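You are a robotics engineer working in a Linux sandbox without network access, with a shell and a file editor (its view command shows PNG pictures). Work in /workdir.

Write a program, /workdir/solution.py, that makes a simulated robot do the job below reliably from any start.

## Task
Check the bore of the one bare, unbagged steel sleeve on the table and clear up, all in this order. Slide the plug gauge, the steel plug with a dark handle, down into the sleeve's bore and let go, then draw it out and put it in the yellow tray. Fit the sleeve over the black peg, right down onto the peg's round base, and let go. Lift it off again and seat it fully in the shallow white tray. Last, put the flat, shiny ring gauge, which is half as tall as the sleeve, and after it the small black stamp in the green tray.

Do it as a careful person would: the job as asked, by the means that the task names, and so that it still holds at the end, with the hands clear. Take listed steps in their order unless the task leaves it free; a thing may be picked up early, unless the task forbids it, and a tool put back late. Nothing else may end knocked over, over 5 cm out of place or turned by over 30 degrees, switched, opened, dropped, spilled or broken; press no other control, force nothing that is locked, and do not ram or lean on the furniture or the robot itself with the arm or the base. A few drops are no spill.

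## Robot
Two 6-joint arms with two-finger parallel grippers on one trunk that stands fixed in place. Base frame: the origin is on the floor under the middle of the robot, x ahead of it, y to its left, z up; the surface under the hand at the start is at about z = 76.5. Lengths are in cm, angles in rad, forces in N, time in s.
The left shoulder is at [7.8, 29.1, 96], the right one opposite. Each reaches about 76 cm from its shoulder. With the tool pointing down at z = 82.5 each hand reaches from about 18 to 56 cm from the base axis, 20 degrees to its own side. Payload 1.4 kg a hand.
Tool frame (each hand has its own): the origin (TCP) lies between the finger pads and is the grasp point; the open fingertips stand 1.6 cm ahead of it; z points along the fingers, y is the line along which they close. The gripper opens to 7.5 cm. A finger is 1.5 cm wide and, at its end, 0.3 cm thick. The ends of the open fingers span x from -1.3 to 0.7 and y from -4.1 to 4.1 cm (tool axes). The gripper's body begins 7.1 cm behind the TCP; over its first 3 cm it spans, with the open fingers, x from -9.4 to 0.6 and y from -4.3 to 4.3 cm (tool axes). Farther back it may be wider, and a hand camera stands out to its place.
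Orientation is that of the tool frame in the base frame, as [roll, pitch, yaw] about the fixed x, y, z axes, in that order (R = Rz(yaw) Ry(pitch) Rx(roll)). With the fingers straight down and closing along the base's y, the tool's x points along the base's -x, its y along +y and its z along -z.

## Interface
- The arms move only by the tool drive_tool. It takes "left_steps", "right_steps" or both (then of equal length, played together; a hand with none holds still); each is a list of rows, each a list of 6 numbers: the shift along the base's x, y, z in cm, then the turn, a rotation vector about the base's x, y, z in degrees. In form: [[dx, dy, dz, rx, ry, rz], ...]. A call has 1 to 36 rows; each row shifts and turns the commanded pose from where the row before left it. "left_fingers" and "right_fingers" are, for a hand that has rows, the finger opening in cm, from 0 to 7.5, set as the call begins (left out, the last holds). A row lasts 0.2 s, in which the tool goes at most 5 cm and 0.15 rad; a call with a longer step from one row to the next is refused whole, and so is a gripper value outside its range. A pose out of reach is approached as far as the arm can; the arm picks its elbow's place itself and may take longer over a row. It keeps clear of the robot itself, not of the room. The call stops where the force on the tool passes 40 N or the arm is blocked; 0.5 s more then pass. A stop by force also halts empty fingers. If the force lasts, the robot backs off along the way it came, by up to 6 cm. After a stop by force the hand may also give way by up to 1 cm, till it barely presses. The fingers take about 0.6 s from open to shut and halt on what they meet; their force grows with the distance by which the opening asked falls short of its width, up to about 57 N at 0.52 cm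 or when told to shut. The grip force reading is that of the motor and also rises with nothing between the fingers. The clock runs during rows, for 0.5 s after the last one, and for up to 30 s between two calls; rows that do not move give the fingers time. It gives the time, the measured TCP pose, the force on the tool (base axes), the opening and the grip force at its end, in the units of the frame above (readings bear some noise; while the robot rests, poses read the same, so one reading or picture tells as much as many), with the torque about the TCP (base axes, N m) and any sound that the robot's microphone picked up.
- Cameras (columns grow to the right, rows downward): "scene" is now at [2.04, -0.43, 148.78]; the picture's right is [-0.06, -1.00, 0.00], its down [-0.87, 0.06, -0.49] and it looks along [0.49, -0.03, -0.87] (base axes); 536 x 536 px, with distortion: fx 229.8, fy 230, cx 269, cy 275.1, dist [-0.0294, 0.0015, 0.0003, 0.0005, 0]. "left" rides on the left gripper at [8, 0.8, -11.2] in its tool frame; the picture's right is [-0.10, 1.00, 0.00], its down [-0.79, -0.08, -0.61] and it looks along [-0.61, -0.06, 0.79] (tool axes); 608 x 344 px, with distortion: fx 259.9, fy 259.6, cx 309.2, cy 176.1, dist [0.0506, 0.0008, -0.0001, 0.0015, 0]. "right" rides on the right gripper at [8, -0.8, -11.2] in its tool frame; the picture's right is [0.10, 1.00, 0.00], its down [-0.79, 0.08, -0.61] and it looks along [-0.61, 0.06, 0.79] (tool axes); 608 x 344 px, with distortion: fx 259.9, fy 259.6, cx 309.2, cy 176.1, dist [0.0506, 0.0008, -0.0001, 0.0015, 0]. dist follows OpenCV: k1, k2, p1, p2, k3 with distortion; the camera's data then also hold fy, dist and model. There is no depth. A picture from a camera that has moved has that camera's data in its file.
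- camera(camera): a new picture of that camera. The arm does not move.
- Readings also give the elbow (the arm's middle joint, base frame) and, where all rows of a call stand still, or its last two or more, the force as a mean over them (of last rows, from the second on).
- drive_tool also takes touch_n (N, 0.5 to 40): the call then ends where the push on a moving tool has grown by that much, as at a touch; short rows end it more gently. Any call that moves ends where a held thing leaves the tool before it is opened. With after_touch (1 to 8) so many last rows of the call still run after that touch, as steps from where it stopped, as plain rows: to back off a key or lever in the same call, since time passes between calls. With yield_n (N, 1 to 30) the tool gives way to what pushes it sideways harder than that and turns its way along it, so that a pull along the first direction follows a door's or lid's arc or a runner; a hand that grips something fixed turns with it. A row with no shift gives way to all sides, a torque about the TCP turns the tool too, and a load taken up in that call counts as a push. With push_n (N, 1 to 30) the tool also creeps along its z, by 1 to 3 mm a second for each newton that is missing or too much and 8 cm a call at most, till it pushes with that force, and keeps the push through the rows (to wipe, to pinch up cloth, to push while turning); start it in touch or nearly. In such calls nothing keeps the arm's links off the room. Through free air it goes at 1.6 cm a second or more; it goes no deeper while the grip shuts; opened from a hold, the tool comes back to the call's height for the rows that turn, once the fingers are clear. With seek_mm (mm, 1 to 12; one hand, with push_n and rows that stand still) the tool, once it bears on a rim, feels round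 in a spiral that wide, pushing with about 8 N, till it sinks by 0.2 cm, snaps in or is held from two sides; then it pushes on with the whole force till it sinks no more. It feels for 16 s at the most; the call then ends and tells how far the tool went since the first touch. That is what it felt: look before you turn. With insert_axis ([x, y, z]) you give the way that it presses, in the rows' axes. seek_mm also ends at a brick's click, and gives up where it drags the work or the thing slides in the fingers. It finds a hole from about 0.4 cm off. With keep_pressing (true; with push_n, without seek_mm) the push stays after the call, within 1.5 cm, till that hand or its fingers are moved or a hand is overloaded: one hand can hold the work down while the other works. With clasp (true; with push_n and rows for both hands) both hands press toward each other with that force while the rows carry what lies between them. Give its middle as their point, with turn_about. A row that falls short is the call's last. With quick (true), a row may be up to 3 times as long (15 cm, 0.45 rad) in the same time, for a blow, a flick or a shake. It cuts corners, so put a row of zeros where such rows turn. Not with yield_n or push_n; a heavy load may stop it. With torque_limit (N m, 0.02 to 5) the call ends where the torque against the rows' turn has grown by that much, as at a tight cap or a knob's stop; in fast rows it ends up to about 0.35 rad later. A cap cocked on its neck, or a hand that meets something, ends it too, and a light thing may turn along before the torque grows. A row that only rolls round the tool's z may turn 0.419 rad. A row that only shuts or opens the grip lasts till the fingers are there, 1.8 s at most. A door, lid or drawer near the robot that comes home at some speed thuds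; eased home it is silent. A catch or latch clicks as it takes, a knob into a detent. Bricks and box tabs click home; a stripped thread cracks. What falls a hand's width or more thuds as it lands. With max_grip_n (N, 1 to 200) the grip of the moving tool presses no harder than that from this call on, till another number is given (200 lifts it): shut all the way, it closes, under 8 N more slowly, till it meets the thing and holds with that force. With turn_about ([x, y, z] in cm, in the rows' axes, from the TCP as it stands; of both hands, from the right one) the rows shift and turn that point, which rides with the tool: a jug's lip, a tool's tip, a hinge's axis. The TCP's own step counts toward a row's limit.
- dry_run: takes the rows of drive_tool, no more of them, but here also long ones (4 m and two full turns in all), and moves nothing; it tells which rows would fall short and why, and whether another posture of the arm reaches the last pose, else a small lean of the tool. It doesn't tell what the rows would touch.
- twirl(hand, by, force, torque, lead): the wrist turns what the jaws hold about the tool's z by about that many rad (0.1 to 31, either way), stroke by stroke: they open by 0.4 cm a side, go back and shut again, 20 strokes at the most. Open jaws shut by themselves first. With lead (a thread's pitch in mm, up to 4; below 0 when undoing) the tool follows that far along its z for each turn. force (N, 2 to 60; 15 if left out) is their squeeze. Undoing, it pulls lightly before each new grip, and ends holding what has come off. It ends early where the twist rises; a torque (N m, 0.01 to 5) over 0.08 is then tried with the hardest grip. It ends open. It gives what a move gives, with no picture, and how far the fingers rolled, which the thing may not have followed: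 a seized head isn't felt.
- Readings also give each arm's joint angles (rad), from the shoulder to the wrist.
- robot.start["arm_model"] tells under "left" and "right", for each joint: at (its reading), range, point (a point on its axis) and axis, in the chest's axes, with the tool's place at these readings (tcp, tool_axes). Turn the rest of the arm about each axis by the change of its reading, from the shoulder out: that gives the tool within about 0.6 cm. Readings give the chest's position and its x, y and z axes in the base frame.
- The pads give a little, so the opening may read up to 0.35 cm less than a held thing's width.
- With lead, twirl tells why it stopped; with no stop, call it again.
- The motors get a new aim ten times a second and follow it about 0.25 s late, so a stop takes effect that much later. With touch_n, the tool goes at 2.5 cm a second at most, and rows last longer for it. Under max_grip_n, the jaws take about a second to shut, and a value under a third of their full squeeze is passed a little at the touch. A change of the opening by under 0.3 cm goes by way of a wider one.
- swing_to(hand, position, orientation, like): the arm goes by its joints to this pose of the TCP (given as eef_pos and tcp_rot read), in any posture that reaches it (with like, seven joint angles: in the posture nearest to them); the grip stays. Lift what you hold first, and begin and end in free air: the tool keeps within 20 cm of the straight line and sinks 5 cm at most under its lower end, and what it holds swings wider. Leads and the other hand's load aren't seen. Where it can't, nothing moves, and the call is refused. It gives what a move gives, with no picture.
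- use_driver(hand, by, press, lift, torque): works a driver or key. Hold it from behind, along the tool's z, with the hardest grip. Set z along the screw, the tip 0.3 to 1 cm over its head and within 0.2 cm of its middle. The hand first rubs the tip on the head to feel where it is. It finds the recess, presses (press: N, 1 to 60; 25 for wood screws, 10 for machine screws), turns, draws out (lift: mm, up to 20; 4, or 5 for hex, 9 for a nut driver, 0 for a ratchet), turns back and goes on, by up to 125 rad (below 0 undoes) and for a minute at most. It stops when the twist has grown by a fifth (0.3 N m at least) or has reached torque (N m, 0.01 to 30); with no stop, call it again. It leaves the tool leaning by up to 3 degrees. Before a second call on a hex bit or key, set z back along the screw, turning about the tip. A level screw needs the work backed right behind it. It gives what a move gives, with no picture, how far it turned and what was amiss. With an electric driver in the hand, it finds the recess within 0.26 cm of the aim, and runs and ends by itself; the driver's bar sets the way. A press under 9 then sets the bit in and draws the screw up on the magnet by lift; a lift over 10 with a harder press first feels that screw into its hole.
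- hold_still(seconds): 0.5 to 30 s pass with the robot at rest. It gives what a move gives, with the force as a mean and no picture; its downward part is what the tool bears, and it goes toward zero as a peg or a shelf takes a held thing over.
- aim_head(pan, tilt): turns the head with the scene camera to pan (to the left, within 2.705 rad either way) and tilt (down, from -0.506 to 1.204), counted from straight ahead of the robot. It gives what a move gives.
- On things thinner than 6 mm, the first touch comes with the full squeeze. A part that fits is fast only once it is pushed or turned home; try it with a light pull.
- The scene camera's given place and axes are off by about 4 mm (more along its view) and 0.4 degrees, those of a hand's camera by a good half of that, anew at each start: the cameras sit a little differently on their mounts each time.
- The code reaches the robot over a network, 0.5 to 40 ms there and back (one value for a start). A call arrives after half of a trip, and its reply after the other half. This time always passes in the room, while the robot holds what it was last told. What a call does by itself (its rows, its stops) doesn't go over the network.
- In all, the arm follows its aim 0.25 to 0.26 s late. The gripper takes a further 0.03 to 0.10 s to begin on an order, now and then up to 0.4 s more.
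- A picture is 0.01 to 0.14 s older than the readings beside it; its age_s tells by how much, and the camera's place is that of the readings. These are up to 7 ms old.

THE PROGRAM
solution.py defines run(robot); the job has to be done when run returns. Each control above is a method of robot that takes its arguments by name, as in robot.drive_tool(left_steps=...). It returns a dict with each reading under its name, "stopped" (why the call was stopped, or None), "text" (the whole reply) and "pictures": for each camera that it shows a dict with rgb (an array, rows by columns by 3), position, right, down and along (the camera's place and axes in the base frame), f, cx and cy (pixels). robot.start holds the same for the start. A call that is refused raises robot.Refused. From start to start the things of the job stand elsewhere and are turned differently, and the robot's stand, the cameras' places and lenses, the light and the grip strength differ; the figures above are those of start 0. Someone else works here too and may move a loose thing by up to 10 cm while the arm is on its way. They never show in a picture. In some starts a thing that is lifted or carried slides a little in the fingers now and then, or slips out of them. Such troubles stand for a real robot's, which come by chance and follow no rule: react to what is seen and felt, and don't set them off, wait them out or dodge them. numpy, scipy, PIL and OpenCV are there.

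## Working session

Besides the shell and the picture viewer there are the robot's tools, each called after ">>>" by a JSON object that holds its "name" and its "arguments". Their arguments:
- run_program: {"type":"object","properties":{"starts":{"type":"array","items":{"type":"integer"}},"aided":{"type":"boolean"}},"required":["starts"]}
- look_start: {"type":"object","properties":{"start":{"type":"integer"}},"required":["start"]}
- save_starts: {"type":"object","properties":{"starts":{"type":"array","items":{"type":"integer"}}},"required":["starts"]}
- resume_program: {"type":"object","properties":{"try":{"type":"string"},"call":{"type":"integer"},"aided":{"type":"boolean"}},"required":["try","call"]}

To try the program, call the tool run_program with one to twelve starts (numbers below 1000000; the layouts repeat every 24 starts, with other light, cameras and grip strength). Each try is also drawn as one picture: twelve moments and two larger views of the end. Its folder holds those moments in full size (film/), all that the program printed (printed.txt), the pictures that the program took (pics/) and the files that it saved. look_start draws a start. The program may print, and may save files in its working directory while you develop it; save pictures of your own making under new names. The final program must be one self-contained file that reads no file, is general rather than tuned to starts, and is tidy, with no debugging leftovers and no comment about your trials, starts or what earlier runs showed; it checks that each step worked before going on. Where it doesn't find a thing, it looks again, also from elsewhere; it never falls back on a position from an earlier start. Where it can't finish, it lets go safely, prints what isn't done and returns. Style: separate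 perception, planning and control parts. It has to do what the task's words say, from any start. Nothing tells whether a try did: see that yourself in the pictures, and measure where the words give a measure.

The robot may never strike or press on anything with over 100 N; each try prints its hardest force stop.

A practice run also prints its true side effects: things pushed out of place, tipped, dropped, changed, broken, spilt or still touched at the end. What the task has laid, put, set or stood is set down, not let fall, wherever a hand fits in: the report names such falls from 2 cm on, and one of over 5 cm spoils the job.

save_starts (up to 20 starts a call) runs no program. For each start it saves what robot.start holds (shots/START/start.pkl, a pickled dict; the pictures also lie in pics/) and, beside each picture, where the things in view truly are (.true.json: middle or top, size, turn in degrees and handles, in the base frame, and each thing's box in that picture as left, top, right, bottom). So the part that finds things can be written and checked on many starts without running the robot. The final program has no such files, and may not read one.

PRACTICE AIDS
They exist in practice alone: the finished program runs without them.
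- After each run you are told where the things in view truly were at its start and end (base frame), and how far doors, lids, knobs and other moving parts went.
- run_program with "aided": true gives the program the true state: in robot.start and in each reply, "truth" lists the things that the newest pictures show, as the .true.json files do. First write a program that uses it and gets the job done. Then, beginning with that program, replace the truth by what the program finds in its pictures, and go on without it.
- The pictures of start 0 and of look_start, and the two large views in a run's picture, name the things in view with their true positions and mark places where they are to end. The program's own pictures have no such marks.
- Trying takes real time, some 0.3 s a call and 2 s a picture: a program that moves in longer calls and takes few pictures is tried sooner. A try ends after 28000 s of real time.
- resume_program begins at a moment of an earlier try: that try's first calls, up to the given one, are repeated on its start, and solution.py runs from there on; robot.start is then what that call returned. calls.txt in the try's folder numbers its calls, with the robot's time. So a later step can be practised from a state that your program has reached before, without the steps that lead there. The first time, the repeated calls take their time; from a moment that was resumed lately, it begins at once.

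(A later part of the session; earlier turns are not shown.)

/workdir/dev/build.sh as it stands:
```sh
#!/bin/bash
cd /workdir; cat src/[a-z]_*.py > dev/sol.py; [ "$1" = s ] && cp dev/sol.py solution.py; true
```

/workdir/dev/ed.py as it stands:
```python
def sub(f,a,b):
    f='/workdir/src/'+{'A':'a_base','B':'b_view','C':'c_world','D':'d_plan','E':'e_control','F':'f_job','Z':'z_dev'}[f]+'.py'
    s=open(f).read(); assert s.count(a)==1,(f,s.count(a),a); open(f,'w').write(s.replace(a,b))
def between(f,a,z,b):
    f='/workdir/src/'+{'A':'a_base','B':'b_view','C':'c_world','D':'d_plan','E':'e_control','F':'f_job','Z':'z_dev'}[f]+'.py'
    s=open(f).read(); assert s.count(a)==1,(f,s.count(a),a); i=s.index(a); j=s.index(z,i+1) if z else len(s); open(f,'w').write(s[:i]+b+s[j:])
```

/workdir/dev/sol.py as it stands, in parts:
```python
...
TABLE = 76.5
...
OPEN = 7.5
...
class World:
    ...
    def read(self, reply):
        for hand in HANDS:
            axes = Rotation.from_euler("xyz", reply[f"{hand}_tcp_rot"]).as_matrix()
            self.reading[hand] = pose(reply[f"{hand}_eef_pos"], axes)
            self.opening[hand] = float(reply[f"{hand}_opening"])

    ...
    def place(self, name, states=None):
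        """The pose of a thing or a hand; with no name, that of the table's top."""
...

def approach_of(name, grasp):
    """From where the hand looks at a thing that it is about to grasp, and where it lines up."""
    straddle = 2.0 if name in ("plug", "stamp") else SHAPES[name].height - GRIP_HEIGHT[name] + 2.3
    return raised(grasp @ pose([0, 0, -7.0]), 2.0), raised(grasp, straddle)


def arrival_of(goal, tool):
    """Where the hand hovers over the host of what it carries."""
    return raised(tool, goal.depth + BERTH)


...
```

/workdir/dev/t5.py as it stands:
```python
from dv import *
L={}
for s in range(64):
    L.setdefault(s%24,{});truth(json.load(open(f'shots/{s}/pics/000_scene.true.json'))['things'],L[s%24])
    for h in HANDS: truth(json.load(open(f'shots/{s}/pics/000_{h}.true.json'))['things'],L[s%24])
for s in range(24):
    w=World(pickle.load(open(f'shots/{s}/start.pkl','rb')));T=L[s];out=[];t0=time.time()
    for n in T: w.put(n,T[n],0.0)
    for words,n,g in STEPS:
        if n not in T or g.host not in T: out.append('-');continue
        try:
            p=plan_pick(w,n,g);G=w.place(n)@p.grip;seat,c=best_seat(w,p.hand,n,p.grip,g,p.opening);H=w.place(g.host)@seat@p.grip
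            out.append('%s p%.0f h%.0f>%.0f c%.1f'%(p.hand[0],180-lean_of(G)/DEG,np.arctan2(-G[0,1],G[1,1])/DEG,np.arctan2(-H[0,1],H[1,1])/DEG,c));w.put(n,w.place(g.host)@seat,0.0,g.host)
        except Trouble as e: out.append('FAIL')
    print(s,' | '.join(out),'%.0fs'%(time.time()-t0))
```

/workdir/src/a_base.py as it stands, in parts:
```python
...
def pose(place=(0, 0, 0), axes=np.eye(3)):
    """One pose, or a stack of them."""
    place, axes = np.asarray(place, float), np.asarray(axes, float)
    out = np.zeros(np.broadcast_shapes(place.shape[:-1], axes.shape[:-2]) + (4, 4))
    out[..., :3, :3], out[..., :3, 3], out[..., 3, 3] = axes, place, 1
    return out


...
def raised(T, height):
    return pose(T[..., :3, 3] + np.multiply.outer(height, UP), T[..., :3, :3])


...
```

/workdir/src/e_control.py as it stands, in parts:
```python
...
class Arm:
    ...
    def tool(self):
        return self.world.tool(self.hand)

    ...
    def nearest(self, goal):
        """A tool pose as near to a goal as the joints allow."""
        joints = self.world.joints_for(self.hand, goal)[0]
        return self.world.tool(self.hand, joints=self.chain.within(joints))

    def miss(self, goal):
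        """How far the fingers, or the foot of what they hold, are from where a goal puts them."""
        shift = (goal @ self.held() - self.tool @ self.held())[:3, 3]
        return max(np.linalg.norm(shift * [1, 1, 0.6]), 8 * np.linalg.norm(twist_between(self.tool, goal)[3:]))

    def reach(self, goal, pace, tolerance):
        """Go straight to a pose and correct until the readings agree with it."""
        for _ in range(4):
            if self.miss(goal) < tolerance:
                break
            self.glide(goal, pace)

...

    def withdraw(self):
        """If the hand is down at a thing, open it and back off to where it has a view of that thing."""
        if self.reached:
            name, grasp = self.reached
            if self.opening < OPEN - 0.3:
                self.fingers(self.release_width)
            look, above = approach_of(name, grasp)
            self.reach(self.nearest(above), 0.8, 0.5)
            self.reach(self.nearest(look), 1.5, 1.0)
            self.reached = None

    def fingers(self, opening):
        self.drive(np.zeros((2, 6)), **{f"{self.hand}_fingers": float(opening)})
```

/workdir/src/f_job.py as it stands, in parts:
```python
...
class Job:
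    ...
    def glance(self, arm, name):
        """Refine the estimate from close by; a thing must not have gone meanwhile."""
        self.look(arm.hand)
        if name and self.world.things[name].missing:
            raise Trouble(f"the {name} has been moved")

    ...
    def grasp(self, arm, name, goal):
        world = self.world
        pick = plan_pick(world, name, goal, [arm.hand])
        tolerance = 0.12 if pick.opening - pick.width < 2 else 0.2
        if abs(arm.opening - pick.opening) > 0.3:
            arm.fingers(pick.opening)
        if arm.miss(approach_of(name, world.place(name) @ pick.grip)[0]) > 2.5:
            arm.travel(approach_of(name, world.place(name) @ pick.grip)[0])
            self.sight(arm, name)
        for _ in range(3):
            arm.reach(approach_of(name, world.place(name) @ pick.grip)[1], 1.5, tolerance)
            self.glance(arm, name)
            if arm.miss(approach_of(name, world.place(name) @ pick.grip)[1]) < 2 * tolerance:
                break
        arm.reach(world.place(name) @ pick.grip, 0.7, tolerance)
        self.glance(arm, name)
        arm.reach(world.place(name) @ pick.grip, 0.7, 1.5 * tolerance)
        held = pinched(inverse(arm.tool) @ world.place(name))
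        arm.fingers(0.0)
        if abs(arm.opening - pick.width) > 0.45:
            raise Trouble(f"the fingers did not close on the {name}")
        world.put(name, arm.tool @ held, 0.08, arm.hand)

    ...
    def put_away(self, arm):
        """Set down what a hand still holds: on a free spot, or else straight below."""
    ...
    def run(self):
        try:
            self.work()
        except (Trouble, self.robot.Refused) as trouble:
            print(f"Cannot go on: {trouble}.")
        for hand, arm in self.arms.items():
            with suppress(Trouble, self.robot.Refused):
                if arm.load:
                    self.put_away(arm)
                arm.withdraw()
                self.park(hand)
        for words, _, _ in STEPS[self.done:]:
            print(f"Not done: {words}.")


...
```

```bash
cd /workdir/dev; python - <<'E'
from ed import *
import re
between('E',"    def withdraw(self):","    def fingers(",'''    def withdraw(self):
        """Open the hand and, if it is low, back off to where it has a view of what is under it."""
        if self.opening < OPEN - 0.3:
            self.fingers(self.release_width)
        if self.tool[2, 3] < TABLE + 11:
            look, above = approach_of(self.tool)
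            self.reach(self.nearest(above), 0.8, 0.5)
            self.reach(self.nearest(look), 1.5, 1.0)

''')
between('D',"def approach_of(name, grasp):","def arrival_of",'''def approach_of(grasp):
    """From where the hand looks at a thing that it is about to grasp, and where it lines up."""
    return raised(grasp @ pose([0, 0, -7.0]), 2.0), raised(grasp, 3.3)


''')
for f in ('d_plan','f_job'):
    f=f'/workdir/src/{f}.py';s=open(f).read();open(f,'w').write(s.replace('approach_of(name, ','approach_of('))
sub('F','''        for _ in range(3):
            arm.reach(approach_of(world.place(name) @ pick.grip)[1], 1.5, tolerance)
            self.glance(arm, name)
            if arm.miss(approach_of(world.place(name) @ pick.grip)[1]) < 2 * tolerance:
                break
''','''        for _ in range(3):
            arm.reach(approach_of(world.place(name) @ pick.grip)[1], 1.5, tolerance)
            self.glance(arm, name)
            if arm.miss(approach_of(world.place(name) @ pick.grip)[1]) < 2 * tolerance:
                break
''')
sub('F','''            with suppress(Trouble, self.robot.Refused):
                if arm.load:
                    self.put_away(arm)
                arm.withdraw()
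''','''            with suppress(Trouble, self.robot.Refused):
                if arm.load:
                    self.put_away(arm)
                if arm.tool[2, 3] < TABLE + 11:
                    arm.withdraw()
''')
E
cd ..; dev/build.sh s; cat > dev/sm.sh <<'E'
#!/bin/bash
cd /workdir; for r in runs/$1_*; do echo "== $r"; grep -E "PRINT|SLIP|RELOCK|blocked|  !|wiggle|enter|rock|seated|Trace|Error|end |search .* True (True|False)|search .* False False" $r/dev.txt | sed -E 's/^(\[[0-9]+\]) look ([0-9]+) .* (...\?? [^ ]+\[[^]]*t[0-9]+\/[0-9]+\]).* SLIP/\1 look \2 \3 SLIP/' | cut -c1-150 | awk '{ if ($2=="enter"||$2=="wiggle"||$2=="seated"||$2=="rock") printf "%s %s; ", substr($2,1,1),$3; else print "\n" $0}' | grep -v '^$' | head -${2:-24}; done
E
chmod +x dev/sm.sh; OMP_NUM_THREADS=1 python dev/t5.py 2>&1 | tail -26 | cut -c1-200
```

```text
0 r p0 h15>40 c0.2 | r p5 h40>-11 c0.0 | r p5 h48>22 c1.1 | r p25 h30>30 c0.8 | l p10 h6>-8 c0.3 | l p10 h27>-0 c0.5 11s
1 r p0 h17>50 c0.2 | r p5 h50>0 c0.0 | r p5 h50>22 c1.1 | r p25 h30>30 c0.8 | l p10 h19>-6 c0.3 | l p15 h-26>1 c0.5 9s
2 r p0 h3>32 c0.2 | r p10 h32>-6 c0.0 | r p15 h32>22 c1.3 | r p35 h22>30 c0.9 | l p10 h-2>-72 c0.4 | l p20 h-76>-5 c0.5 9s
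3 r p0 h24>49 c0.2 | r p0 h49>-8 c0.0 | r p0 h49>-15 c1.0 | r p20 h22>15 c0.7 | l p10 h-1>-8 c0.3 | l p10 h-57>-8 c0.5 11s
4 r p10 h36>47 c0.3 | r p10 h48>-0 c0.0 | r p25 h47>30 c1.3 | r p40 h30>30 c0.9 | l p10 h-1>-0 c0.3 | l p15 h37>-0 c0.5 9s
5 r p0 h38>46 c0.2 | r p0 h46>4 c0.0 | r p5 h46>37 c1.1 | r p25 h30>30 c0.8 | l p10 h4>-2 c0.3 | l p5 h-103>-2 c0.4 11s
6 r p5 h8>36 c0.3 | r p0 h36>-7 c0.0 | r p15 h44>22 c1.3 | - | l p10 h-20>-10 c0.3 | l p15 h12>-2 c0.5 7s
7 r p0 h26>35 c0.2 | r p0 h35>-7 c0.0 | r p15 h35>22 c1.3 | r p35 h22>30 c0.9 | l p10 h14>-2 c0.3 | l p15 h39>5 c0.5 9s
8 l p15 h-35>-25 c0.3 | l p30 h-25>-15 c0.1 | l p0 h-25>-8 c1.0 | l p5 h-8>45 c0.5 | l p5 h123>47 c0.3 | l p10 h49>47 c0.5 7s
9 r p0 h18>32 c0.2 | r p25 h32>0 c0.0 | r p25 h32>22 c1.4 | r p50 h22>52 c2.5 | l p25 h6>-9 c0.3 | l p25 h-46>-2 c0.5 6s
10 r p10 h-3>38 c0.3 | r p10 h38>-0 c0.1 | r p15 h38>22 c1.3 | r p40 h22>45 c1.3 | l p10 h-7>2 c0.3 | l p15 h-17>-73 c0.7 9s
11 r p15 h5>37 c0.3 | r p25 h37>-0 c0.0 | r p25 h37>22 c1.4 | r p50 h22>52 c2.5 | l p25 h3>-8 c0.3 | l p30 h-37>-53 c0.9 5s
12 r p0 h12>44 c0.2 | r p0 h44>-15 c0.0 | r p0 h43>-15 c1.0 | - | l p10 h25>-11 c0.3 | l p10 h22>4 c0.5 9s
13 r p0 h18>39 c0.2 | r p0 h39>-1 c0.0 | r p5 h38>38 c1.1 | r p25 h30>22 c0.8 | l p5 h-27>3 c0.3 | l p10 h-109>10 c0.5 10s
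14 r p0 h34>40 c0.2 | r p0 h40>-3 c0.0 | r p5 h10>22 c1.1 | r p25 h30>30 c0.8 | l p10 h-20>-7 c0.3 | l p10 h-69>-7 c0.5 10s
15 r p20 h11>42 c0.4 | r p20 h42>1 c0.0 | r p30 h42>30 c1.4 | l p50 h-30>-23 c2.4 | l p25 h5>13 c0.4 | l p30 h-83>-3 c0.6 5s
16 r p0 h23>47 c0.2 | r p10 h47>1 c0.0 | r p15 h47>22 c1.3 | r p35 h22>30 c0.9 | l p5 h59>0 c0.3 | l p15 h-42>-0 c0.5 9s
17 l p25 h-50>-37 c0.4 | r p25 h38>-3 c0.0 | r p20 h39>22 c1.3 | r p35 h22>22 c1.0 | l p10 h8>-6 c0.3 | l p15 h33>16 c0.5 9s
18 r p5 h7>30 c0.3 | r p0 h30>-11 c0.0 | r p15 h30>22 c1.3 | - | l p10 h2>-7 c0.3 | l p15 h-20>-0 c0.5 7s
19 r p0 h28>40 c0.2 | r p0 h40>-3 c0.0 | r p15 h40>22 c1.3 | - | l p10 h-57>-7 c0.3 | l p15 h-36>-7 c0.5 8s
20 r p5 h9>48 c0.3 | r p10 h48>-4 c0.0 | r p15 h48>22 c1.3 | r p40 h22>30 c0.8 | l p10 h9>-14 c0.3 | l p15 h-54>-6 c0.5 8s
21 r p5 h13>50 c0.3 | r p5 h50>-14 c0.0 | r p5 h49>22 c1.1 | r p25 h30>30 c0.8 | l p10 h-6>-8 c0.3 | l p0 h-108>-90 c0.6 9s
22 l p25 h-32>-24 c0.4 | l p25 h-24>-15 c0.0 | l p0 h-23>-0 c1.0 | l p0 h-0>45 c0.5 | l p5 h118>45 c0.3 | - 5s
23 r p0 h24>43 c0.2 | r p0 h43>-15 c0.0 | r p5 h43>22 c1.1 | r p25 h30>30 c0.8 | l p10 h-1>-6 c0.3 | l p10 h-91>2 c0.5 10s
```

>>> {"name": "run_program", "arguments": {"starts": [8,9,11,14,15,17,18,22], "aided": true}}

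```text
start 8: the program ran to its end; ended at 2367 s after 808 calls; force stops 0; side effects: none; picture: runs/012_start8/film.png
truly, at the start (base frame, cm): plug gauge middle [48.1, 4.7, 82.0], turned 153.0 degrees; sleeve's bore top [37.7, 14.5, 76.5], turned -145.0 degrees; yellow sample tray top [58.7, 16.3, 76.7], turned 135.0 degrees; bare steel sleeve middle [37.7, 14.5, 78.2], turned -145.0 degrees; base of the gauge peg top [45.3, 26.9, 77.6], turned 135.0 degrees; white to-measure tray top [52.0, 35.7, 76.8], turned 135.0 degrees; 30 mm ring gauge middle [3.3, 53.8, 77.4], turned 175.0 degrees; green bore-ok tray top [27.0, 49.6, 76.7], turned -43.0 degrees; pre-inked inspection stamp middle [25.0, 35.2, 79.9], turned -131.0 degrees; green bore-ok tray middle [27.0, 49.6, 78.2], turned -43.0 degrees; black bore gauge peg middle [45.3, 26.9, 79.4], turned 135.0 degrees; white to-measure tray middle [52.0, 35.7, 77.5], turned 135.0 degrees; bagged steel sleeve middle [35.7, 65.4, 78.5], turned 175.0 degrees; yellow sample tray middle [58.7, 16.3, 78.2], turned 135.0 degrees
truly, at the end (base frame, cm): plug gauge middle [58.6, 16.4, 82.4], turned 169.0 degrees; sleeve's bore top [51.2, 36.9, 76.9], turned -70.0 degrees; yellow sample tray top [58.7, 16.3, 76.7], turned 135.0 degrees; bare steel sleeve middle [51.2, 36.9, 78.6], turned -70.0 degrees; base of the gauge peg top [45.1, 27.0, 77.6], turned 133.0 degrees; white to-measure tray top [52.0, 35.7, 76.8], turned 135.0 degrees; 30 mm ring gauge middle [29.2, 47.4, 77.8], turned 102.0 degrees; green bore-ok tray top [27.0, 49.6, 76.7], turned -43.0 degrees; pre-inked inspection stamp middle [23.7, 52.7, 80.3], turned -132.0 degrees; green bore-ok tray middle [27.0, 49.6, 78.2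], turned -43.0 degrees; bagged steel sleeve middle [35.7, 65.4, 78.5], turned 175.0 degrees; milky bag middle [34.5, 66.8, 76.7]; milky bag middle [35.4, 66.3, 76.6]; light blue rag middle [15.0, 80.4, 77.4], its own corners [[20.2, 82.3, 76.8], [13.6, 91.8, 76.8], [3.6, 80.1, 76.8], [14.1, 68.2, 76.9]], 79% lying open
Trying to put the stamp in the green tray: cannot find the stamp.
Trying to put the stamp in the green tray: cannot find the stamp.
Trying to put the stamp in the green tray: cannot find the stamp.
Trying to put the stamp in the green tray: cannot find the stamp.
Trying to put the stamp in the green tray: cannot find the stamp.
Trying to put the stamp in the green tray: cannot find the stamp.
Trying to put the stamp in the green tray: cannot find the stamp.
Trying to put the stamp in the green tray: cannot find the stamp.
Not done: put the stamp in the green tray.

start 9: the program ran to its end; ended at 918 s after 432 calls; force stops 0; side effects: none; picture: runs/012_start9/film.png
truly, at the start (base frame, cm): plug gauge middle [40.2, -20.8, 82.0], turned 78.0 degrees; sleeve's bore top [38.8, -8.3, 76.5], turned -141.0 degrees; yellow sample tray top [58.0, -25.0, 76.7], turned 90.0 degrees; bare steel sleeve middle [38.8, -8.3, 78.2], turned -141.0 degrees; base of the gauge peg top [56.0, -8.0, 77.6], turned 90.0 degrees; white to-measure tray top [67.0, -6.5, 76.8], turned 90.0 degrees; 30 mm ring gauge middle [47.3, 33.4, 77.4], turned 96.0 degrees; green bore-ok tray top [59.1, 20.7, 76.7], turned 88.0 degrees; pre-inked inspection stamp middle [43.9, 9.5, 79.9], turned 134.0 degrees; yellow sample tray middle [58.0, -25.0, 78.2], turned 90.0 degrees; black bore gauge peg middle [56.0, -8.0, 79.4], turned 90.0 degrees; bagged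 steel sleeve middle [75.3, -34.5, 78.3], turned 34.0 degrees; bagged steel sleeve middle [74.0, -42.5, 78.3], turned 53.0 degrees; white to-measure tray middle [67.0, -6.5, 77.5], turned 90.0 degrees; bagged steel sleeve middle [76.3, -26.5, 78.3], turned 112.0 degrees; green bore-ok tray middle [59.1, 20.7, 78.2], turned 88.0 degrees
truly, at the end (base frame, cm): plug gauge middle [58.1, -29.4, 82.4], turned 55.0 degrees; sleeve's bore top [67.1, -9.2, 76.9], turned -125.0 degrees; yellow sample tray top [58.0, -25.0, 76.7], turned 90.0 degrees; bare steel sleeve middle [67.1, -9.2, 78.6], turned -125.0 degrees; base of the gauge peg top [56.0, -8.0, 77.6], turned 90.0 degrees; white to-measure tray top [67.0, -6.5, 76.8], turned 90.0 degrees; 30 mm ring gauge middle [59.0, 17.5, 77.8], turned 79.0 degrees; green bore-ok tray top [59.1, 20.7, 76.7], turned 88.0 degrees; pre-inked inspection stamp middle [59.0, 25.1, 80.3], turned 178.0 degrees
Trying to slide the plug gauge into the sleeve: the plug does not go into the fit.
Trying to put the stamp in the green tray: the stamp is not where it was.
Trying to put the stamp in the green tray: the stamp is not where it was.
Trying to put the stamp in the green tray: the stamp is not where it was.
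Trying to put the stamp in the green tray: the stamp is not where it was.
Trying to put the stamp in the green tray: the stamp is not where it was.
Trying to put the stamp in the green tray: the stamp is not where it was.
Not done: put the stamp in the green tray.

start 11: the program ran to its end; ended at 661 s after 293 calls; force stops 0; side effects: none; picture: runs/012_start11/film.png
truly, at the start (base frame, cm): plug gauge middle [46.8, -24.7, 82.0], turned -78.0 degrees; sleeve's bore top [43.5, -1.4, 76.5], turned -83.0 degrees; yellow sample tray top [58.0, -25.0, 76.7], turned 90.0 degrees; bare steel sleeve middle [43.5, -1.4, 78.2], turned -83.0 degrees; base of the gauge peg top [56.0, -8.0, 77.6], turned 90.0 degrees; white to-measure tray top [67.0, -6.5, 76.8], turned 90.0 degrees; 30 mm ring gauge middle [44.7, 31.0, 77.4], turned -110.0 degrees; green bore-ok tray top [59.0, 22.0, 76.7], turned 90.0 degrees; pre-inked inspection stamp middle [51.9, 4.1, 79.9], turned 53.0 degrees; yellow sample tray middle [58.0, -25.0, 78.2], turned 90.0 degrees; black bore gauge peg middle [56.0, -8.0, 79.4], turned 90.0 degrees; bagged steel sleeve middle [75.3, -34.5, 78.3], turned 34.0 degrees; white to-measure tray middle [67.0, -6.5, 77.5], turned 90.0 degrees; bagged steel sleeve middle [74.0, -42.5, 78.3], turned 53.0 degrees; bagged steel sleeve middle [76.3, -26.5, 78.3], turned 112.0 degrees; bagged steel sleeve middle [76.3, -18.9, 78.3], turned -172.0 degrees
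truly, at the end (base frame, cm): plug gauge middle [58.0, -29.5, 82.4], turned -85.0 degrees; sleeve's bore top [67.0, -9.6, 76.9], turned -75.0 degrees; yellow sample tray top [58.0, -25.0, 76.7], turned 90.0 degrees; bare steel sleeve middle [67.0, -9.6, 78.6], turned -75.0 degrees; base of the gauge peg top [56.0, -8.0, 77.6], turned 90.0 degrees; white to-measure tray top [67.0, -6.5, 76.8], turned 90.0 degrees; 30 mm ring gauge middle [59.0, 18.6, 77.8], turned -117.0 degrees; green bore-ok tray top [59.0, 22.0, 76.7], turned 90.0 degrees; pre-inked inspection stamp middle [58.9, 26.8, 80.3], turned 38.0 degrees; lid middle [55.0, -72.0, 101.3], turned 90.0 degrees
Trying to put the stamp in the green tray: the stamp is not where it was.
Trying to put the stamp in the green tray: the stamp is not where it was.
Trying to put the stamp in the green tray: the stamp is not where it was.
Trying to put the stamp in the green tray: the stamp is not where it was.
Trying to put the stamp in the green tray: the stamp is not where it was.
Trying to put the stamp in the green tray: the stamp is not where it was.
Trying to put the stamp in the green tray: cannot find the stamp.
Trying to put the stamp in the green tray: the stamp is not where it was.
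Not done: put the stamp in the green tray.

start 14: the program ran to its end; ended at 1855 s after 612 calls; force stops 0; side effects: none; picture: runs/012_start14/film.png
truly, at the start (base frame, cm): plug gauge middle [27.4, -16.6, 82.0], turned -19.0 degrees; sleeve's bore top [35.6, -5.9, 76.5], turned -177.0 degrees; yellow sample tray top [43.8, -28.9, 76.7], turned -108.0 degrees; bare steel sleeve middle [35.6, -5.9, 78.2], turned -177.0 degrees; base of the gauge peg top [46.0, -8.0, 77.6], turned 90.0 degrees; white to-measure tray top [57.0, -6.5, 76.8], turned 90.0 degrees; 30 mm ring gauge middle [36.0, 20.8, 77.4], turned 153.0 degrees; pre-inked inspection stamp middle [28.3, 11.3, 79.9], turned 111.0 degrees; yellow sample tray middle [43.8, -28.9, 78.2], turned -108.0 degrees; black bore gauge peg middle [46.0, -8.0, 79.4], turned 90.0 degrees; bagged steel sleeve middle [65.3, -34.5, 78.3], turned 34.0 degrees; bagged steel sleeve middle [66.3, -26.5, 78.3], turned 112.0 degrees; bagged steel sleeve middle [64.0, -42.5, 78.3], turned 53.0 degrees; bagged steel sleeve middle [66.3, -18.9, 78.3], turned -172.0 degrees; white to-measure tray middle [57.0, -6.5, 77.5], turned 90.0 degrees; bagged steel sleeve middle [72.5, -30.5, 78.3], turned -129.0 degrees
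truly, at the end (base frame, cm): plug gauge middle [43.5, -30.3, 82.4], turned -50.0 degrees; sleeve's bore top [57.3, -9.5, 76.9], turned -162.0 degrees; yellow sample tray top [43.8, -28.9, 76.7], turned -108.0 degrees; bare steel sleeve middle [57.3, -9.5, 78.6], turned -162.0 degrees; base of the gauge peg top [46.0, -8.0, 77.6], turned 90.0 degrees; white to-measure tray top [57.0, -6.5, 76.8], turned 90.0 degrees; 30 mm ring gauge middle [49.6, 22.3, 77.8], turned 153.0 degrees; green bore-ok tray top [48.9, 19.2, 76.7], turned -97.0 degrees; pre-inked inspection stamp middle [48.4, 14.8, 80.3], turned 173.0 degrees; lid middle [45.0, -72.0, 101.3], turned 90.0 degrees; green water bottle middle [45.0, -72.0, 89.1], turned 90.0 degrees; yellow sample tray middle [43.8, -28.9, 78.2], turned -108.0 degrees
Trying to put the stamp in the green tray: the stamp is not where it was.
Trying to put the stamp in the green tray: the stamp is not where it was.
Trying to put the stamp in the green tray: cannot find the stamp.
Trying to put the stamp in the green tray: cannot find the stamp.
Trying to put the stamp in the green tray: cannot find the stamp.
Trying to put the stamp in the green tray: cannot find the stamp.
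Trying to put the stamp in the green tray: cannot find the stamp.
Trying to put the stamp in the green tray: cannot find the stamp.
Not done: put the stamp in the green tray.

start 15: the program ran to its end; ended at 2308 s after 826 calls; force stops 0; side effects: none; picture: runs/012_start15/film.png
truly, at the start (base frame, cm): plug gauge middle [43.3, -24.9, 82.0], turned 64.0 degrees; sleeve's bore top [42.9, 4.3, 76.5], turned -33.0 degrees; yellow sample tray top [54.9, -22.7, 76.7], turned 99.0 degrees; bare steel sleeve middle [42.9, 4.3, 78.2], turned -33.0 degrees; base of the gauge peg top [56.0, -3.0, 77.6], turned 90.0 degrees; white to-measure tray top [67.0, -1.5, 76.8], turned 90.0 degrees; 30 mm ring gauge middle [46.5, 33.5, 77.4], turned -175.0 degrees; green bore-ok tray top [60.1, 19.5, 76.7], turned 95.0 degrees; pre-inked inspection stamp middle [37.9, 25.7, 79.9], turned 97.0 degrees; yellow sample tray middle [54.9, -22.7, 78.2], turned 99.0 degrees; black bore gauge peg middle [56.0, -3.0, 79.4], turned 90.0 degrees; bagged steel sleeve middle [74.0, -37.5, 78.3], turned 53.0 degrees; bagged steel sleeve middle [75.3, -29.5, 78.3], turned 34.0 degrees; bagged steel sleeve middle [76.3, -21.5, 78.3], turned 112.0 degrees; green water bottle middle [55.0, -67.0, 89.1], turned 90.0 degrees; white to-measure tray middle [67.0, -1.5, 77.5], turned 90.0 degrees
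truly, at the end (base frame, cm): plug gauge middle [55.6, -25.5, 82.4], turned 64.0 degrees; sleeve's bore top [67.0, 1.4, 76.9], turned -34.0 degrees; yellow sample tray top [54.9, -22.7, 76.7], turned 98.0 degrees; bare steel sleeve middle [67.0, 1.4, 78.6], turned -34.0 degrees; base of the gauge peg top [55.8, -3.1, 77.6], turned 90.0 degrees; white to-measure tray top [67.0, -1.5, 76.8], turned 90.0 degrees; 30 mm ring gauge middle [59.9, 22.8, 77.8], turned 168.0 degrees; green bore-ok tray top [60.1, 19.5, 76.7], turned 95.0 degrees; pre-inked inspection stamp middle [60.2, 15.1, 80.3], turned 177.0 degrees; lid middle [55.0, -67.0, 101.3], turned 90.0 degrees; green water bottle middle [55.0, -67.0, 89.1], turned 90.0 degrees
Trying to put the ring gauge in the green tray: the ring has been moved.
Trying to put the stamp in the green tray: cannot find the stamp.
Trying to put the stamp in the green tray: cannot find the stamp.
Trying to put the stamp in the green tray: cannot find the stamp.
Trying to put the stamp in the green tray: cannot find the stamp.
Not done: put the stamp in the green tray.

start 17: the program ran to its end; ended at 658 s after 335 calls; force stops 0; side effects: none; picture: runs/012_start17/film.png
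truly, at the start (base frame, cm): plug gauge middle [39.0, -11.5, 82.0], turned -110.0 degrees; sleeve's bore top [45.2, 4.5, 76.5], turned -179.0 degrees; yellow sample tray top [49.4, -28.7, 76.7], turned -85.0 degrees; bare steel sleeve middle [45.2, 4.5, 78.2], turned -179.0 degrees; base of the gauge peg top [51.0, -8.0, 77.6], turned 90.0 degrees; white to-measure tray top [62.0, -6.5, 76.8], turned 90.0 degrees; 30 mm ring gauge middle [43.3, 38.0, 77.4], turned 1.0 degrees; green bore-ok tray top [52.5, 22.8, 76.7], turned 106.0 degrees; pre-inked inspection stamp middle [38.9, 20.4, 79.9], turned -147.0 degrees; green bore-ok tray middle [52.5, 22.8, 78.2], turned 106.0 degrees; lid middle [50.0, -72.0, 101.3], turned 90.0 degrees; yellow sample tray middle [49.4, -28.7, 78.2], turned -85.0 degrees; green water bottle middle [50.0, -72.0, 89.1], turned 90.0 degrees; black bore gauge peg middle [51.0, -8.0, 79.4], turned 90.0 degrees
truly, at the end (base frame, cm): plug gauge middle [49.5, -30.1, 82.4], turned -128.0 degrees; sleeve's bore top [62.2, -9.5, 76.9], turned 180.0 degrees; yellow sample tray top [49.4, -28.7, 76.7], turned -85.0 degrees; bare steel sleeve middle [62.2, -9.5, 78.6], turned 180.0 degrees; base of the gauge peg top [50.9, -8.0, 77.6], turned 90.0 degrees; white to-measure tray top [62.0, -6.5, 76.8], turned 90.0 degrees; 30 mm ring gauge middle [51.7, 25.9, 77.8], turned -20.0 degrees; green bore-ok tray top [52.5, 22.8, 76.7], turned 106.0 degrees; pre-inked inspection stamp middle [53.5, 18.4, 80.3], turned -164.0 degrees; green water bottle middle [50.0, -72.0, 89.1], turned 90.0 degrees
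Trying to put the stamp in the green tray: the fingers did not close on the stamp.
Trying to put the stamp in the green tray: the fingers did not close on the stamp.
Trying to put the stamp in the green tray: the fingers did not close on the stamp.
Trying to put the stamp in the green tray: the fingers did not close on the stamp.
Trying to put the stamp in the green tray: the fingers did not close on the stamp.
Trying to put the stamp in the green tray: the fingers did not close on the stamp.
Trying to put the stamp in the green tray: the fingers did not close on the stamp.
Trying to put the stamp in the green tray: the fingers did not close on the stamp.
Not done: put the stamp in the green tray.

start 18: the program ran to its end; ended at 777 s after 343 calls; force stops 0; side effects: none; picture: runs/012_start18/film.png
truly, at the start (base frame, cm): plug gauge middle [49.0, -22.9, 82.0], turned -38.0 degrees; sleeve's bore top [35.8, -13.4, 76.5], turned 75.0 degrees; yellow sample tray top [44.6, -35.3, 76.7], turned -168.0 degrees; bare steel sleeve middle [35.8, -13.4, 78.2], turned 75.0 degrees; base of the gauge peg top [51.0, -8.0, 77.6], turned 90.0 degrees; white to-measure tray top [62.0, -6.5, 76.8], turned 90.0 degrees; 30 mm ring gauge middle [34.8, 29.6, 77.4], turned -43.0 degrees; green bore-ok tray top [54.0, 22.0, 76.7], turned 90.0 degrees; pre-inked inspection stamp middle [32.9, 8.1, 79.9], turned 160.0 degrees; yellow sample tray middle [44.6, -35.3, 78.2], turned -168.0 degrees; lid middle [50.0, -72.0, 101.3], turned 90.0 degrees; green water bottle middle [50.0, -72.0, 89.1], turned 90.0 degrees; green bore-ok tray middle [54.0, 22.0, 78.2], turned 90.0 degrees; black bore gauge peg middle [51.0, -8.0, 79.4], turned 90.0 degrees
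truly, at the end (base frame, cm): plug gauge middle [40.1, -36.2, 82.4], turned -56.0 degrees; sleeve's bore top [62.3, -9.5, 76.9], turned 85.0 degrees; yellow sample tray top [44.6, -35.3, 76.7], turned -168.0 degrees; bare steel sleeve middle [62.3, -9.5, 78.6], turned 85.0 degrees; base of the gauge peg top [51.0, -8.0, 77.6], turned 90.0 degrees; white to-measure tray top [62.0, -6.5, 76.8], turned 90.0 degrees; 30 mm ring gauge middle [54.2, 24.9, 77.8], turned -52.0 degrees; green bore-ok tray top [54.0, 21.7, 76.7], turned 90.0 degrees; pre-inked inspection stamp middle [53.9, 17.3, 80.3], turned -179.0 degrees; lid middle [50.0, -72.0, 101.3], turned 90.0 degrees; yellow sample tray middle [44.6, -35.3, 78.2], turned -168.0 degrees; green water bottle middle [50.0, -72.0, 89.1], turned 90.0 degrees
Trying to put the ring gauge in the green tray: the ring has slipped out of the fingers.
Trying to put the stamp in the green tray: the stamp is not where it was.
Trying to put the stamp in the green tray: the stamp has been moved.
Trying to put the stamp in the green tray: the stamp is not where it was.
Trying to put the stamp in the green tray: the fingers did not close on the stamp.
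Trying to put the stamp in the green tray: the fingers did not close on the stamp.
Trying to put the stamp in the green tray: the stamp is not where it was.
Trying to put the stamp in the green tray: cannot find the stamp.
Trying to put the stamp in the green tray: the stamp has been moved.
Not done: put the stamp in the green tray.

start 22: the program ran to its end; ended at 453 s after 193 calls; force stops 0; side effects: bagged was pushed out of place; picture: runs/012_start22/film.png
truly, at the start (base frame, cm): plug gauge middle [51.8, 2.0, 82.0], turned 36.0 degrees; sleeve's bore top [33.9, 19.8, 76.5], turned -76.0 degrees; yellow sample tray top [55.2, 19.8, 76.7], turned 135.0 degrees; bare steel sleeve middle [33.9, 19.8, 78.2], turned -76.0 degrees; base of the gauge peg top [41.7, 30.4, 77.6], turned 135.0 degrees; white to-measure tray top [48.4, 39.2, 76.8], turned 135.0 degrees; 30 mm ring gauge middle [4.0, 54.2, 77.4], turned -137.0 degrees; green bore-ok tray top [26.0, 52.8, 76.7], turned -45.0 degrees; green bore-ok tray middle [26.0, 52.8, 78.2], turned -45.0 degrees; black bore gauge peg middle [41.7, 30.4, 79.4], turned 135.0 degrees; white to-measure tray middle [48.4, 39.2, 77.5], turned 135.0 degrees; bagged steel sleeve middle [32.2, 68.9, 78.5], turned 175.0 degrees; bagged steel sleeve middle [51.2, 60.5, 78.3], turned 92.0 degrees; milky bag middle [31.9, 69.8, 76.6]; milky bag middle [31.0, 70.3, 76.7]; bagged steel sleeve middle [60.5, 44.2, 78.3], turned -25.0 degrees
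truly, at the end (base frame, cm): plug gauge middle [19.9, 63.6, 82.0], turned 123.0 degrees; sleeve's bore top [33.9, 19.8, 76.5], turned -76.0 degrees; yellow sample tray top [55.2, 19.8, 76.7], turned 135.0 degrees; bare steel sleeve middle [33.9, 19.8, 78.2], turned -76.0 degrees; base of the gauge peg top [41.7, 30.4, 77.6], turned 135.0 degrees; white to-measure tray top [48.4, 39.2, 76.8], turned 135.0 degrees; 30 mm ring gauge middle [4.0, 54.2, 77.4], turned -137.0 degrees; green bore-ok tray top [26.0, 52.5, 76.7], turned -44.0 degrees; green bore-ok tray middle [26.0, 52.5, 78.2], turned -44.0 degrees; bagged steel sleeve middle [29.9, 75.2, 78.5], turned -156.0 degrees; milky bag middle [32.7, 73.8, 76.7]; milky bag middle [31.9, 75.2, 76.9]; light blue rag middle [11.4, 83.9, 77.4], its own corners [[16.7, 85.8, 76.8], [10.0, 95.3, 76.8], [0.0, 83.7, 76.8], [10.5, 71.7, 76.9]], 79% lying open; bagged steel sleeve middle [51.2, 60.5, 78.3], turned 92.0 degrees; white to-measure tray middle [48.4, 39.2, 77.5], turned 135.0 degrees; black bore gauge peg middle [41.7, 30.4, 79.4], turned 135.0 degrees
Trying to slide the plug gauge into the sleeve: the plug does not go into the fit.
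Trying to slide the plug gauge into the sleeve: the plug sticks.
Trying to slide the plug gauge into the sleeve: the plug sticks.
Trying to slide the plug gauge into the sleeve: the plug sticks.
Trying to slide the plug gauge into the sleeve: the plug sticks.
Trying to slide the plug gauge into the sleeve: the plug sticks.
Trying to slide the plug gauge into the sleeve: the plug sticks.
Trying to slide the plug gauge into the sleeve: the plug sticks.
Not done: slide the plug gauge into the sleeve.
Not done: put the plug gauge in the yellow tray.
Not done: fit the sleeve over the peg.
Not done: seat the sleeve in the white tray.
Not done: put the ring gauge in the green tray.
Not done: put the stamp in the green tray.
```

```bash
cd /workdir; dev/sm.sh 012 14
```

```text
== runs/012_start11
e 2.31; r 2.20; e 2.25; r 0.74; w 0.12; s 0.12; s -0.07; e 3.85; w 0.76; w -0.14; s -0.10; s -0.00; s -0.04; s -0.06; 
[186] search stamp True False [(0.25, [55.0, 25.4, 76.9]), (0.23, [52.4, 15.9, 76.5])]
[186] search stamp True False [(0.33, [58.8, 27.8, 76.9]), (0.11, [72.9, 29.0, 76.5])]
[186] PRINT Trying to put the stamp in the green tray: the stamp is not where it was.
[187] search stamp True False [(0.34, [58.8, 27.7, 76.9]), (0.15, [58.5, 25.5, 76.9])]
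[191] RELOCK 0.20/0.24
[192] search stamp True False [(0.34, [23.4, 59.8, 76.5]), (0.32, [24.6, 62.9, 76.5])]
[192] search stamp True False [(0.22, [27.2, 71.1, 76.5]), (0.2, [28.6, 74.3, 76.5])]
[192] PRINT Trying to put the stamp in the green tray: the stamp is not where it was.
[193] search stamp True False [(0.24, [26.2, 68.0, 76.5]), (0.23, [27.2, 71.1, 76.5])]
[197] RELOCK 0.16/0.22
[198] search stamp True False [(0.39, [24.5, 62.8, 76.5]), (0.25, [25.5, 65.8, 76.5])]
[198] search stamp True False [(0.25, [27.0, 71.3, 76.5]), (0.2, [25.5, 70.5, 76.5])]
[198] PRINT Trying to put the stamp in the green tray: the stamp is not where it was.
== runs/012_start14
e 2.30; r 1.41; w 0.80; w 0.19; s 0.14; s -0.05; e 4.04; w 1.57; w 0.09; s 0.02; s 0.07; s -0.03; s -0.09; 
[170] search stamp True False [(0.25, [42.4, 12.9, 76.5]), (0.25, [43.6, 25.0, 76.5])]
[170] search stamp True False [(0.3, [48.9, 14.7, 76.9]), (0.15, [46.3, 15.0, 76.9])]
[170] PRINT Trying to put the stamp in the green tray: the stamp is not where it was.
[172] search stamp True False [(0.28, [48.8, 14.6, 76.9]), (0.17, [45.9, 15.0, 76.9])]
[174] search stamp False False [(0.26, [42.2, 13.1, 76.5]), (0.2, [67.6, 4.9, 76.5])]
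[177] search stamp False False [(0.27, [42.3, 12.9, 76.5]), (0.19, [67.4, 4.9, 76.5])]
[180] search stamp False False [(0.35, [16.6, 53.3, 76.5]), (0.34, [17.4, 56.8, 76.5])]
[183] search stamp False False [(0.36, [16.6, 53.3, 76.5]), (0.26, [17.4, 56.8, 76.5])]
[189] RELOCK 0.23/0.11
[190] search stamp True False [(0.29, [16.4, 53.2, 76.5]), (0.19, [17.2, 56.4, 76.5])]
[190] search stamp True False [(0.26, [19.4, 70.7, 76.5]), (0.24, [21.4, 73.7, 76.5])]
[190] PRINT Trying to put the stamp in the green tray: the stamp is not where it was.
[191] search stamp True False [(0.24, [21.5, 73.5, 76.5]), (0.23, [19.6, 71.6, 76.5])]
== runs/012_start15
e 1.24; w -0.02; s 0.11; s 0.02; e 3.82; w 3.21; 
[95] look 28 sle 0.64/0.9[-0.3 -0.1 -0.0 t6/5] SLIP 0.66/0.39
w 1.00; w -0.13; s -0.08; s 0.06; 
[144] RELOCK 0.36/0.30
[144] PRINT Trying to put the ring gauge in the green tray: the ring has been moved.
[147] search ring True True [(0.61, [46.0, 24.7, 76.5]), (0.16, [59.5, 32.8, 76.5])]
s -0.03; s -0.08; 
[211] search stamp False False [(0.36, [24.6, 64.2, 76.5]), (0.34, [22.1, 56.9, 76.5])]
[214] search stamp False False [(0.25, [52.5, 11.8, 76.5]), (0.24, [22.0, 57.1, 76.5])]
[217] search stamp False False [(0.36, [21.5, 55.1, 76.5]), (0.35, [22.1, 56.9, 76.5])]
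[220] search stamp False False [(0.24, [52.4, 11.8, 76.5]), (0.24, [21.6, 55.2, 76.5])]
[223] search stamp False False [(0.36, [22.1, 56.9, 76.5]), (0.35, [21.5, 55.2, 76.5])]
[226] search stamp False False [(0.34, [23.5, 74.7, 76.5]), (0.27, [22.5, 72.1, 76.5])]
[227] search stamp False False [(0.31, [26.1, -69.6, 76.5]), (0.3, [25.0, -67.6, 76.5])]
== runs/012_start17
e 2.09; r 0.97; w -0.13; s 0.02; s 0.02; e 3.83; w 0.03; s -0.00; s 0.09; s -0.03; s -0.15; 
[188] search stamp False False [(0.41, [24.1, 68.3, 76.5]), (0.41, [23.5, 66.5, 76.5])]
[191] search stamp False False [(0.23, [50.6, 15.6, 76.9]), (0.21, [72.3, 4.8, 76.5])]
[194] search stamp False False [(0.32, [19.6, 54.3, 76.5]), (0.23, [50.6, 15.6, 76.9])]
[197] search stamp False False [(0.27, [50.6, 15.6, 76.9]), (0.25, [46.7, 14.7, 76.5])]
[200] search stamp False False [(0.35, [21.2, 59.7, 76.5]), (0.27, [22.1, 62.3, 76.5])]
[203] search stamp False False [(0.41, [23.1, 75.2, 76.5]), (0.36, [21.9, 72.1, 76.5])]
[204] search stamp False False [(0.28, [22.6, -70.2, 76.5]), (0.27, [23.2, -71.5, 76.5])]
[207] search stamp False False [(0.37, [17.7, 74.4, 76.5]), (0.3, [16.4, 72.0, 76.5])]
[208] search stamp False False [(0.26, [18.6, -72.2, 76.5]), (0.24, [19.3, -73.4, 76.5])]
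[211] search stamp False False [(0.29, [53.2, 17.8, 76.9]), (0.21, [63.1, 26.2, 76.5])]
[212] search stamp False False [(0.42, [53.1, 18.1, 76.9]), (0.26, [47.9, 13.0, 76.5])]
[215] search stamp False False [(0.36, [53.1, 18.3, 76.9]), (0.24, [66.9, 25.9, 76.5])]
[216] search stamp False False [(0.22, [25.6, 15.3, 76.5]), (0.21, [73.5, 3.6, 76.5])]
== runs/012_start18
[14] look 5 plu 0.54/0.6[-0.1 0.1 -0.0 t0/0] SLIP 0.50/0.38
e 2.23; r 1.31; w 0.03; s 0.04; s 0.02; e 3.91; w 1.11; w 0.14; s 0.01; s 0.14; 
[133]   ! drive_tool stopped in row 9 (left hand): the held thing left the tool; the commanded pose is now the measured one ['stopped in row 9 (left h
[133] PRINT Trying to put the ring gauge in the green tray: the ring has slipped out of the fingers.
s -0.07; s -0.16; 
[191] search stamp True False [(0.22, [48.0, 13.4, 76.5]), (0.2, [44.8, 13.9, 76.5])]
[191] search stamp True False [(0.3, [54.0, 17.2, 76.9]), (0.19, [50.7, 17.3, 76.9])]
[191] PRINT Trying to put the stamp in the green tray: the stamp is not where it was.
[193] search stamp True False [(0.3, [53.9, 17.2, 76.9]), (0.22, [50.8, 17.3, 76.9])]
[197] RELOCK 0.24/0.23
[201] RELOCK 0.25/0.16
[201] PRINT Trying to put the stamp in the green tray: the stamp has been moved.
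[205] search stamp True False [(0.23, [23.8, 74.0, 76.5]), (0.21, [23.3, 69.2, 76.5])]
[207] search stamp False False [(0.4, [22.9, 65.2, 76.5]), (0.39, [21.7, 61.8, 76.5])]
== runs/012_start22
[3] search stamp False False [(0.37, [54.6, 2.1, 76.5]), (0.31, [47.8, 55.7, 76.5])]
[3] search ring False False [(0.22, [48.6, 56.6, 76.5]), (0.2, [71.0, 49.9, 76.5])]
[6] search stamp False False [(0.29, [26.7, 44.0, 76.5]), (0.24, [62.4, -26.6, 76.5])]
[9] search stamp False False [(0.28, [26.7, 43.8, 76.5]), (0.22, [59.8, -25.5, 76.5])]
[12] search stamp False False [(0.26, [-11.5, -1.2, 76.5]), (0.13, [26.4, 43.6, 76.5])]
[15] search stamp False False [(0.25, [25.3, 42.0, 76.5]), (0.23, [59.3, -25.3, 76.5])]
[18] search stamp False False [(0.25, [53.0, 44.4, 76.5]), (0.24, [55.6, 41.9, 76.5])]
[19] search stamp False False [(0.28, [56.7, -48.1, 76.5]), (0.25, [50.5, -47.4, 76.5])]
[22] search stamp False False [(0.25, [-10.2, 51.8, 76.5]), (0.22, [29.0, 67.0, 76.5])]
[23] search stamp False False [(0.21, [-5.0, -70.7, 76.5]), (0.18, [25.8, -69.5, 76.5])]
[26] search stamp False False [(0.26, [47.3, 58.6, 76.5]), (0.23, [47.5, 56.8, 76.5])]
[27] search stamp False False [(0.28, [35.5, -3.9, 76.5]), (0.27, [31.8, -0.3, 76.5])]
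[30] search stamp False False [(0.24, [38.2, 6.9, 76.5]), (0.23, [43.1, 2.1, 76.5])]
[31] search stamp False False [(0.32, [32.1, 15.6, 76.5]), (0.32, [57.5, -34.6, 76.5])]
== runs/012_start8
[3] search ring False False [(0.22, [51.7, 52.7, 76.5]), (0.21, [37.3, 69.4, 76.5])]
e 1.28; w 0.63; w 0.07; s 0.09; s -0.05; e 3.75; w 2.37; w 1.08; w 0.03; s 0.10; s 0.30; s -0.01; s 0.01; 
[179] search stamp False False [(0.32, [50.7, 51.8, 76.5]), (0.31, [24.0, 66.7, 76.5])]
[182] search stamp False False [(0.29, [51.0, 51.5, 76.5]), (0.28, [5.7, 62.3, 76.5])]
[185] search stamp False False [(0.31, [-10.9, -0.6, 76.5]), (0.27, [27.8, 41.0, 76.5])]
[188] search stamp False False [(0.27, [39.5, -29.7, 76.5]), (0.24, [-10.5, -0.4, 76.5])]
[191] search stamp False False [(0.31, [50.9, 51.5, 76.5]), (0.27, [27.1, 39.9, 76.5])]
[194] search stamp False False [(0.27, [22.7, 51.5, 76.9]), (0.22, [23.8, 55.6, 76.9])]
[195] search stamp False False [(0.26, [55.6, -52.2, 76.5]), (0.25, [56.9, -52.4, 76.5])]
[198] search stamp False False [(0.18, [7.7, 74.0, 76.5]), (0.18, [12.6, 71.4, 76.5])]
[199] search stamp False False [(0.24, [-5.4, -61.5, 76.5]), (0.19, [1.0, -69.0, 76.5])]
[202] search stamp False False [(0.25, [50.5, 54.5, 76.5]), (0.19, [47.7, 36.4, 76.9])]
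[203] search stamp False False [(0.27, [39.9, -8.6, 76.5]), (0.25, [58.8, 32.2, 76.8])]
[206] search stamp False False [(0.21, [33.0, -59.5, 76.5]), (0.21, [35.4, 8.6, 76.5])]
== runs/012_start9
e 2.24; r 2.25; e 2.30; r 2.30; e 2.21; r 2.28; e 2.24; r 2.26; e 2.19; r 2.19; e 2.18; r 2.19; 
[69] PRINT Trying to slide the plug gauge into the sleeve: the plug does not go into the fit.
e 2.18; r 1.55; w 0.89; w 0.12; s 0.11; 
[105] look 30 plu 0.51/0.7[0.4 0.2 0.1 t0/0] SLIP 0.51/0.16
s 0.06; e 3.58; w 0.30; s 0.24; s 0.08; s -0.04; 
[212] look 66 sta 0.41/0.8[0.6 0.2 -0.2 t0/6] SLIP 0.41/0.29
s -0.03; 
[234] RELOCK 0.07/0.19
[235] search stamp True True [(0.42, [25.1, 63.3, 76.5]), (0.31, [23.9, 60.3, 76.5])]
[237] RELOCK 0.24/0.24
[238] search stamp True False [(0.36, [21.9, 54.7, 76.5]), (0.33, [21.2, 52.7, 76.5])]
[238] search stamp True False [(0.23, [24.6, 63.4, 76.5]), (0.23, [26.0, 66.6, 76.5])]
[238] PRINT Trying to put the stamp in the green tray: the stamp is not where it was.
[240] search stamp True False [(0.22, [25.8, 66.6, 76.5]), (0.2, [24.8, 63.3, 76.5])]
```

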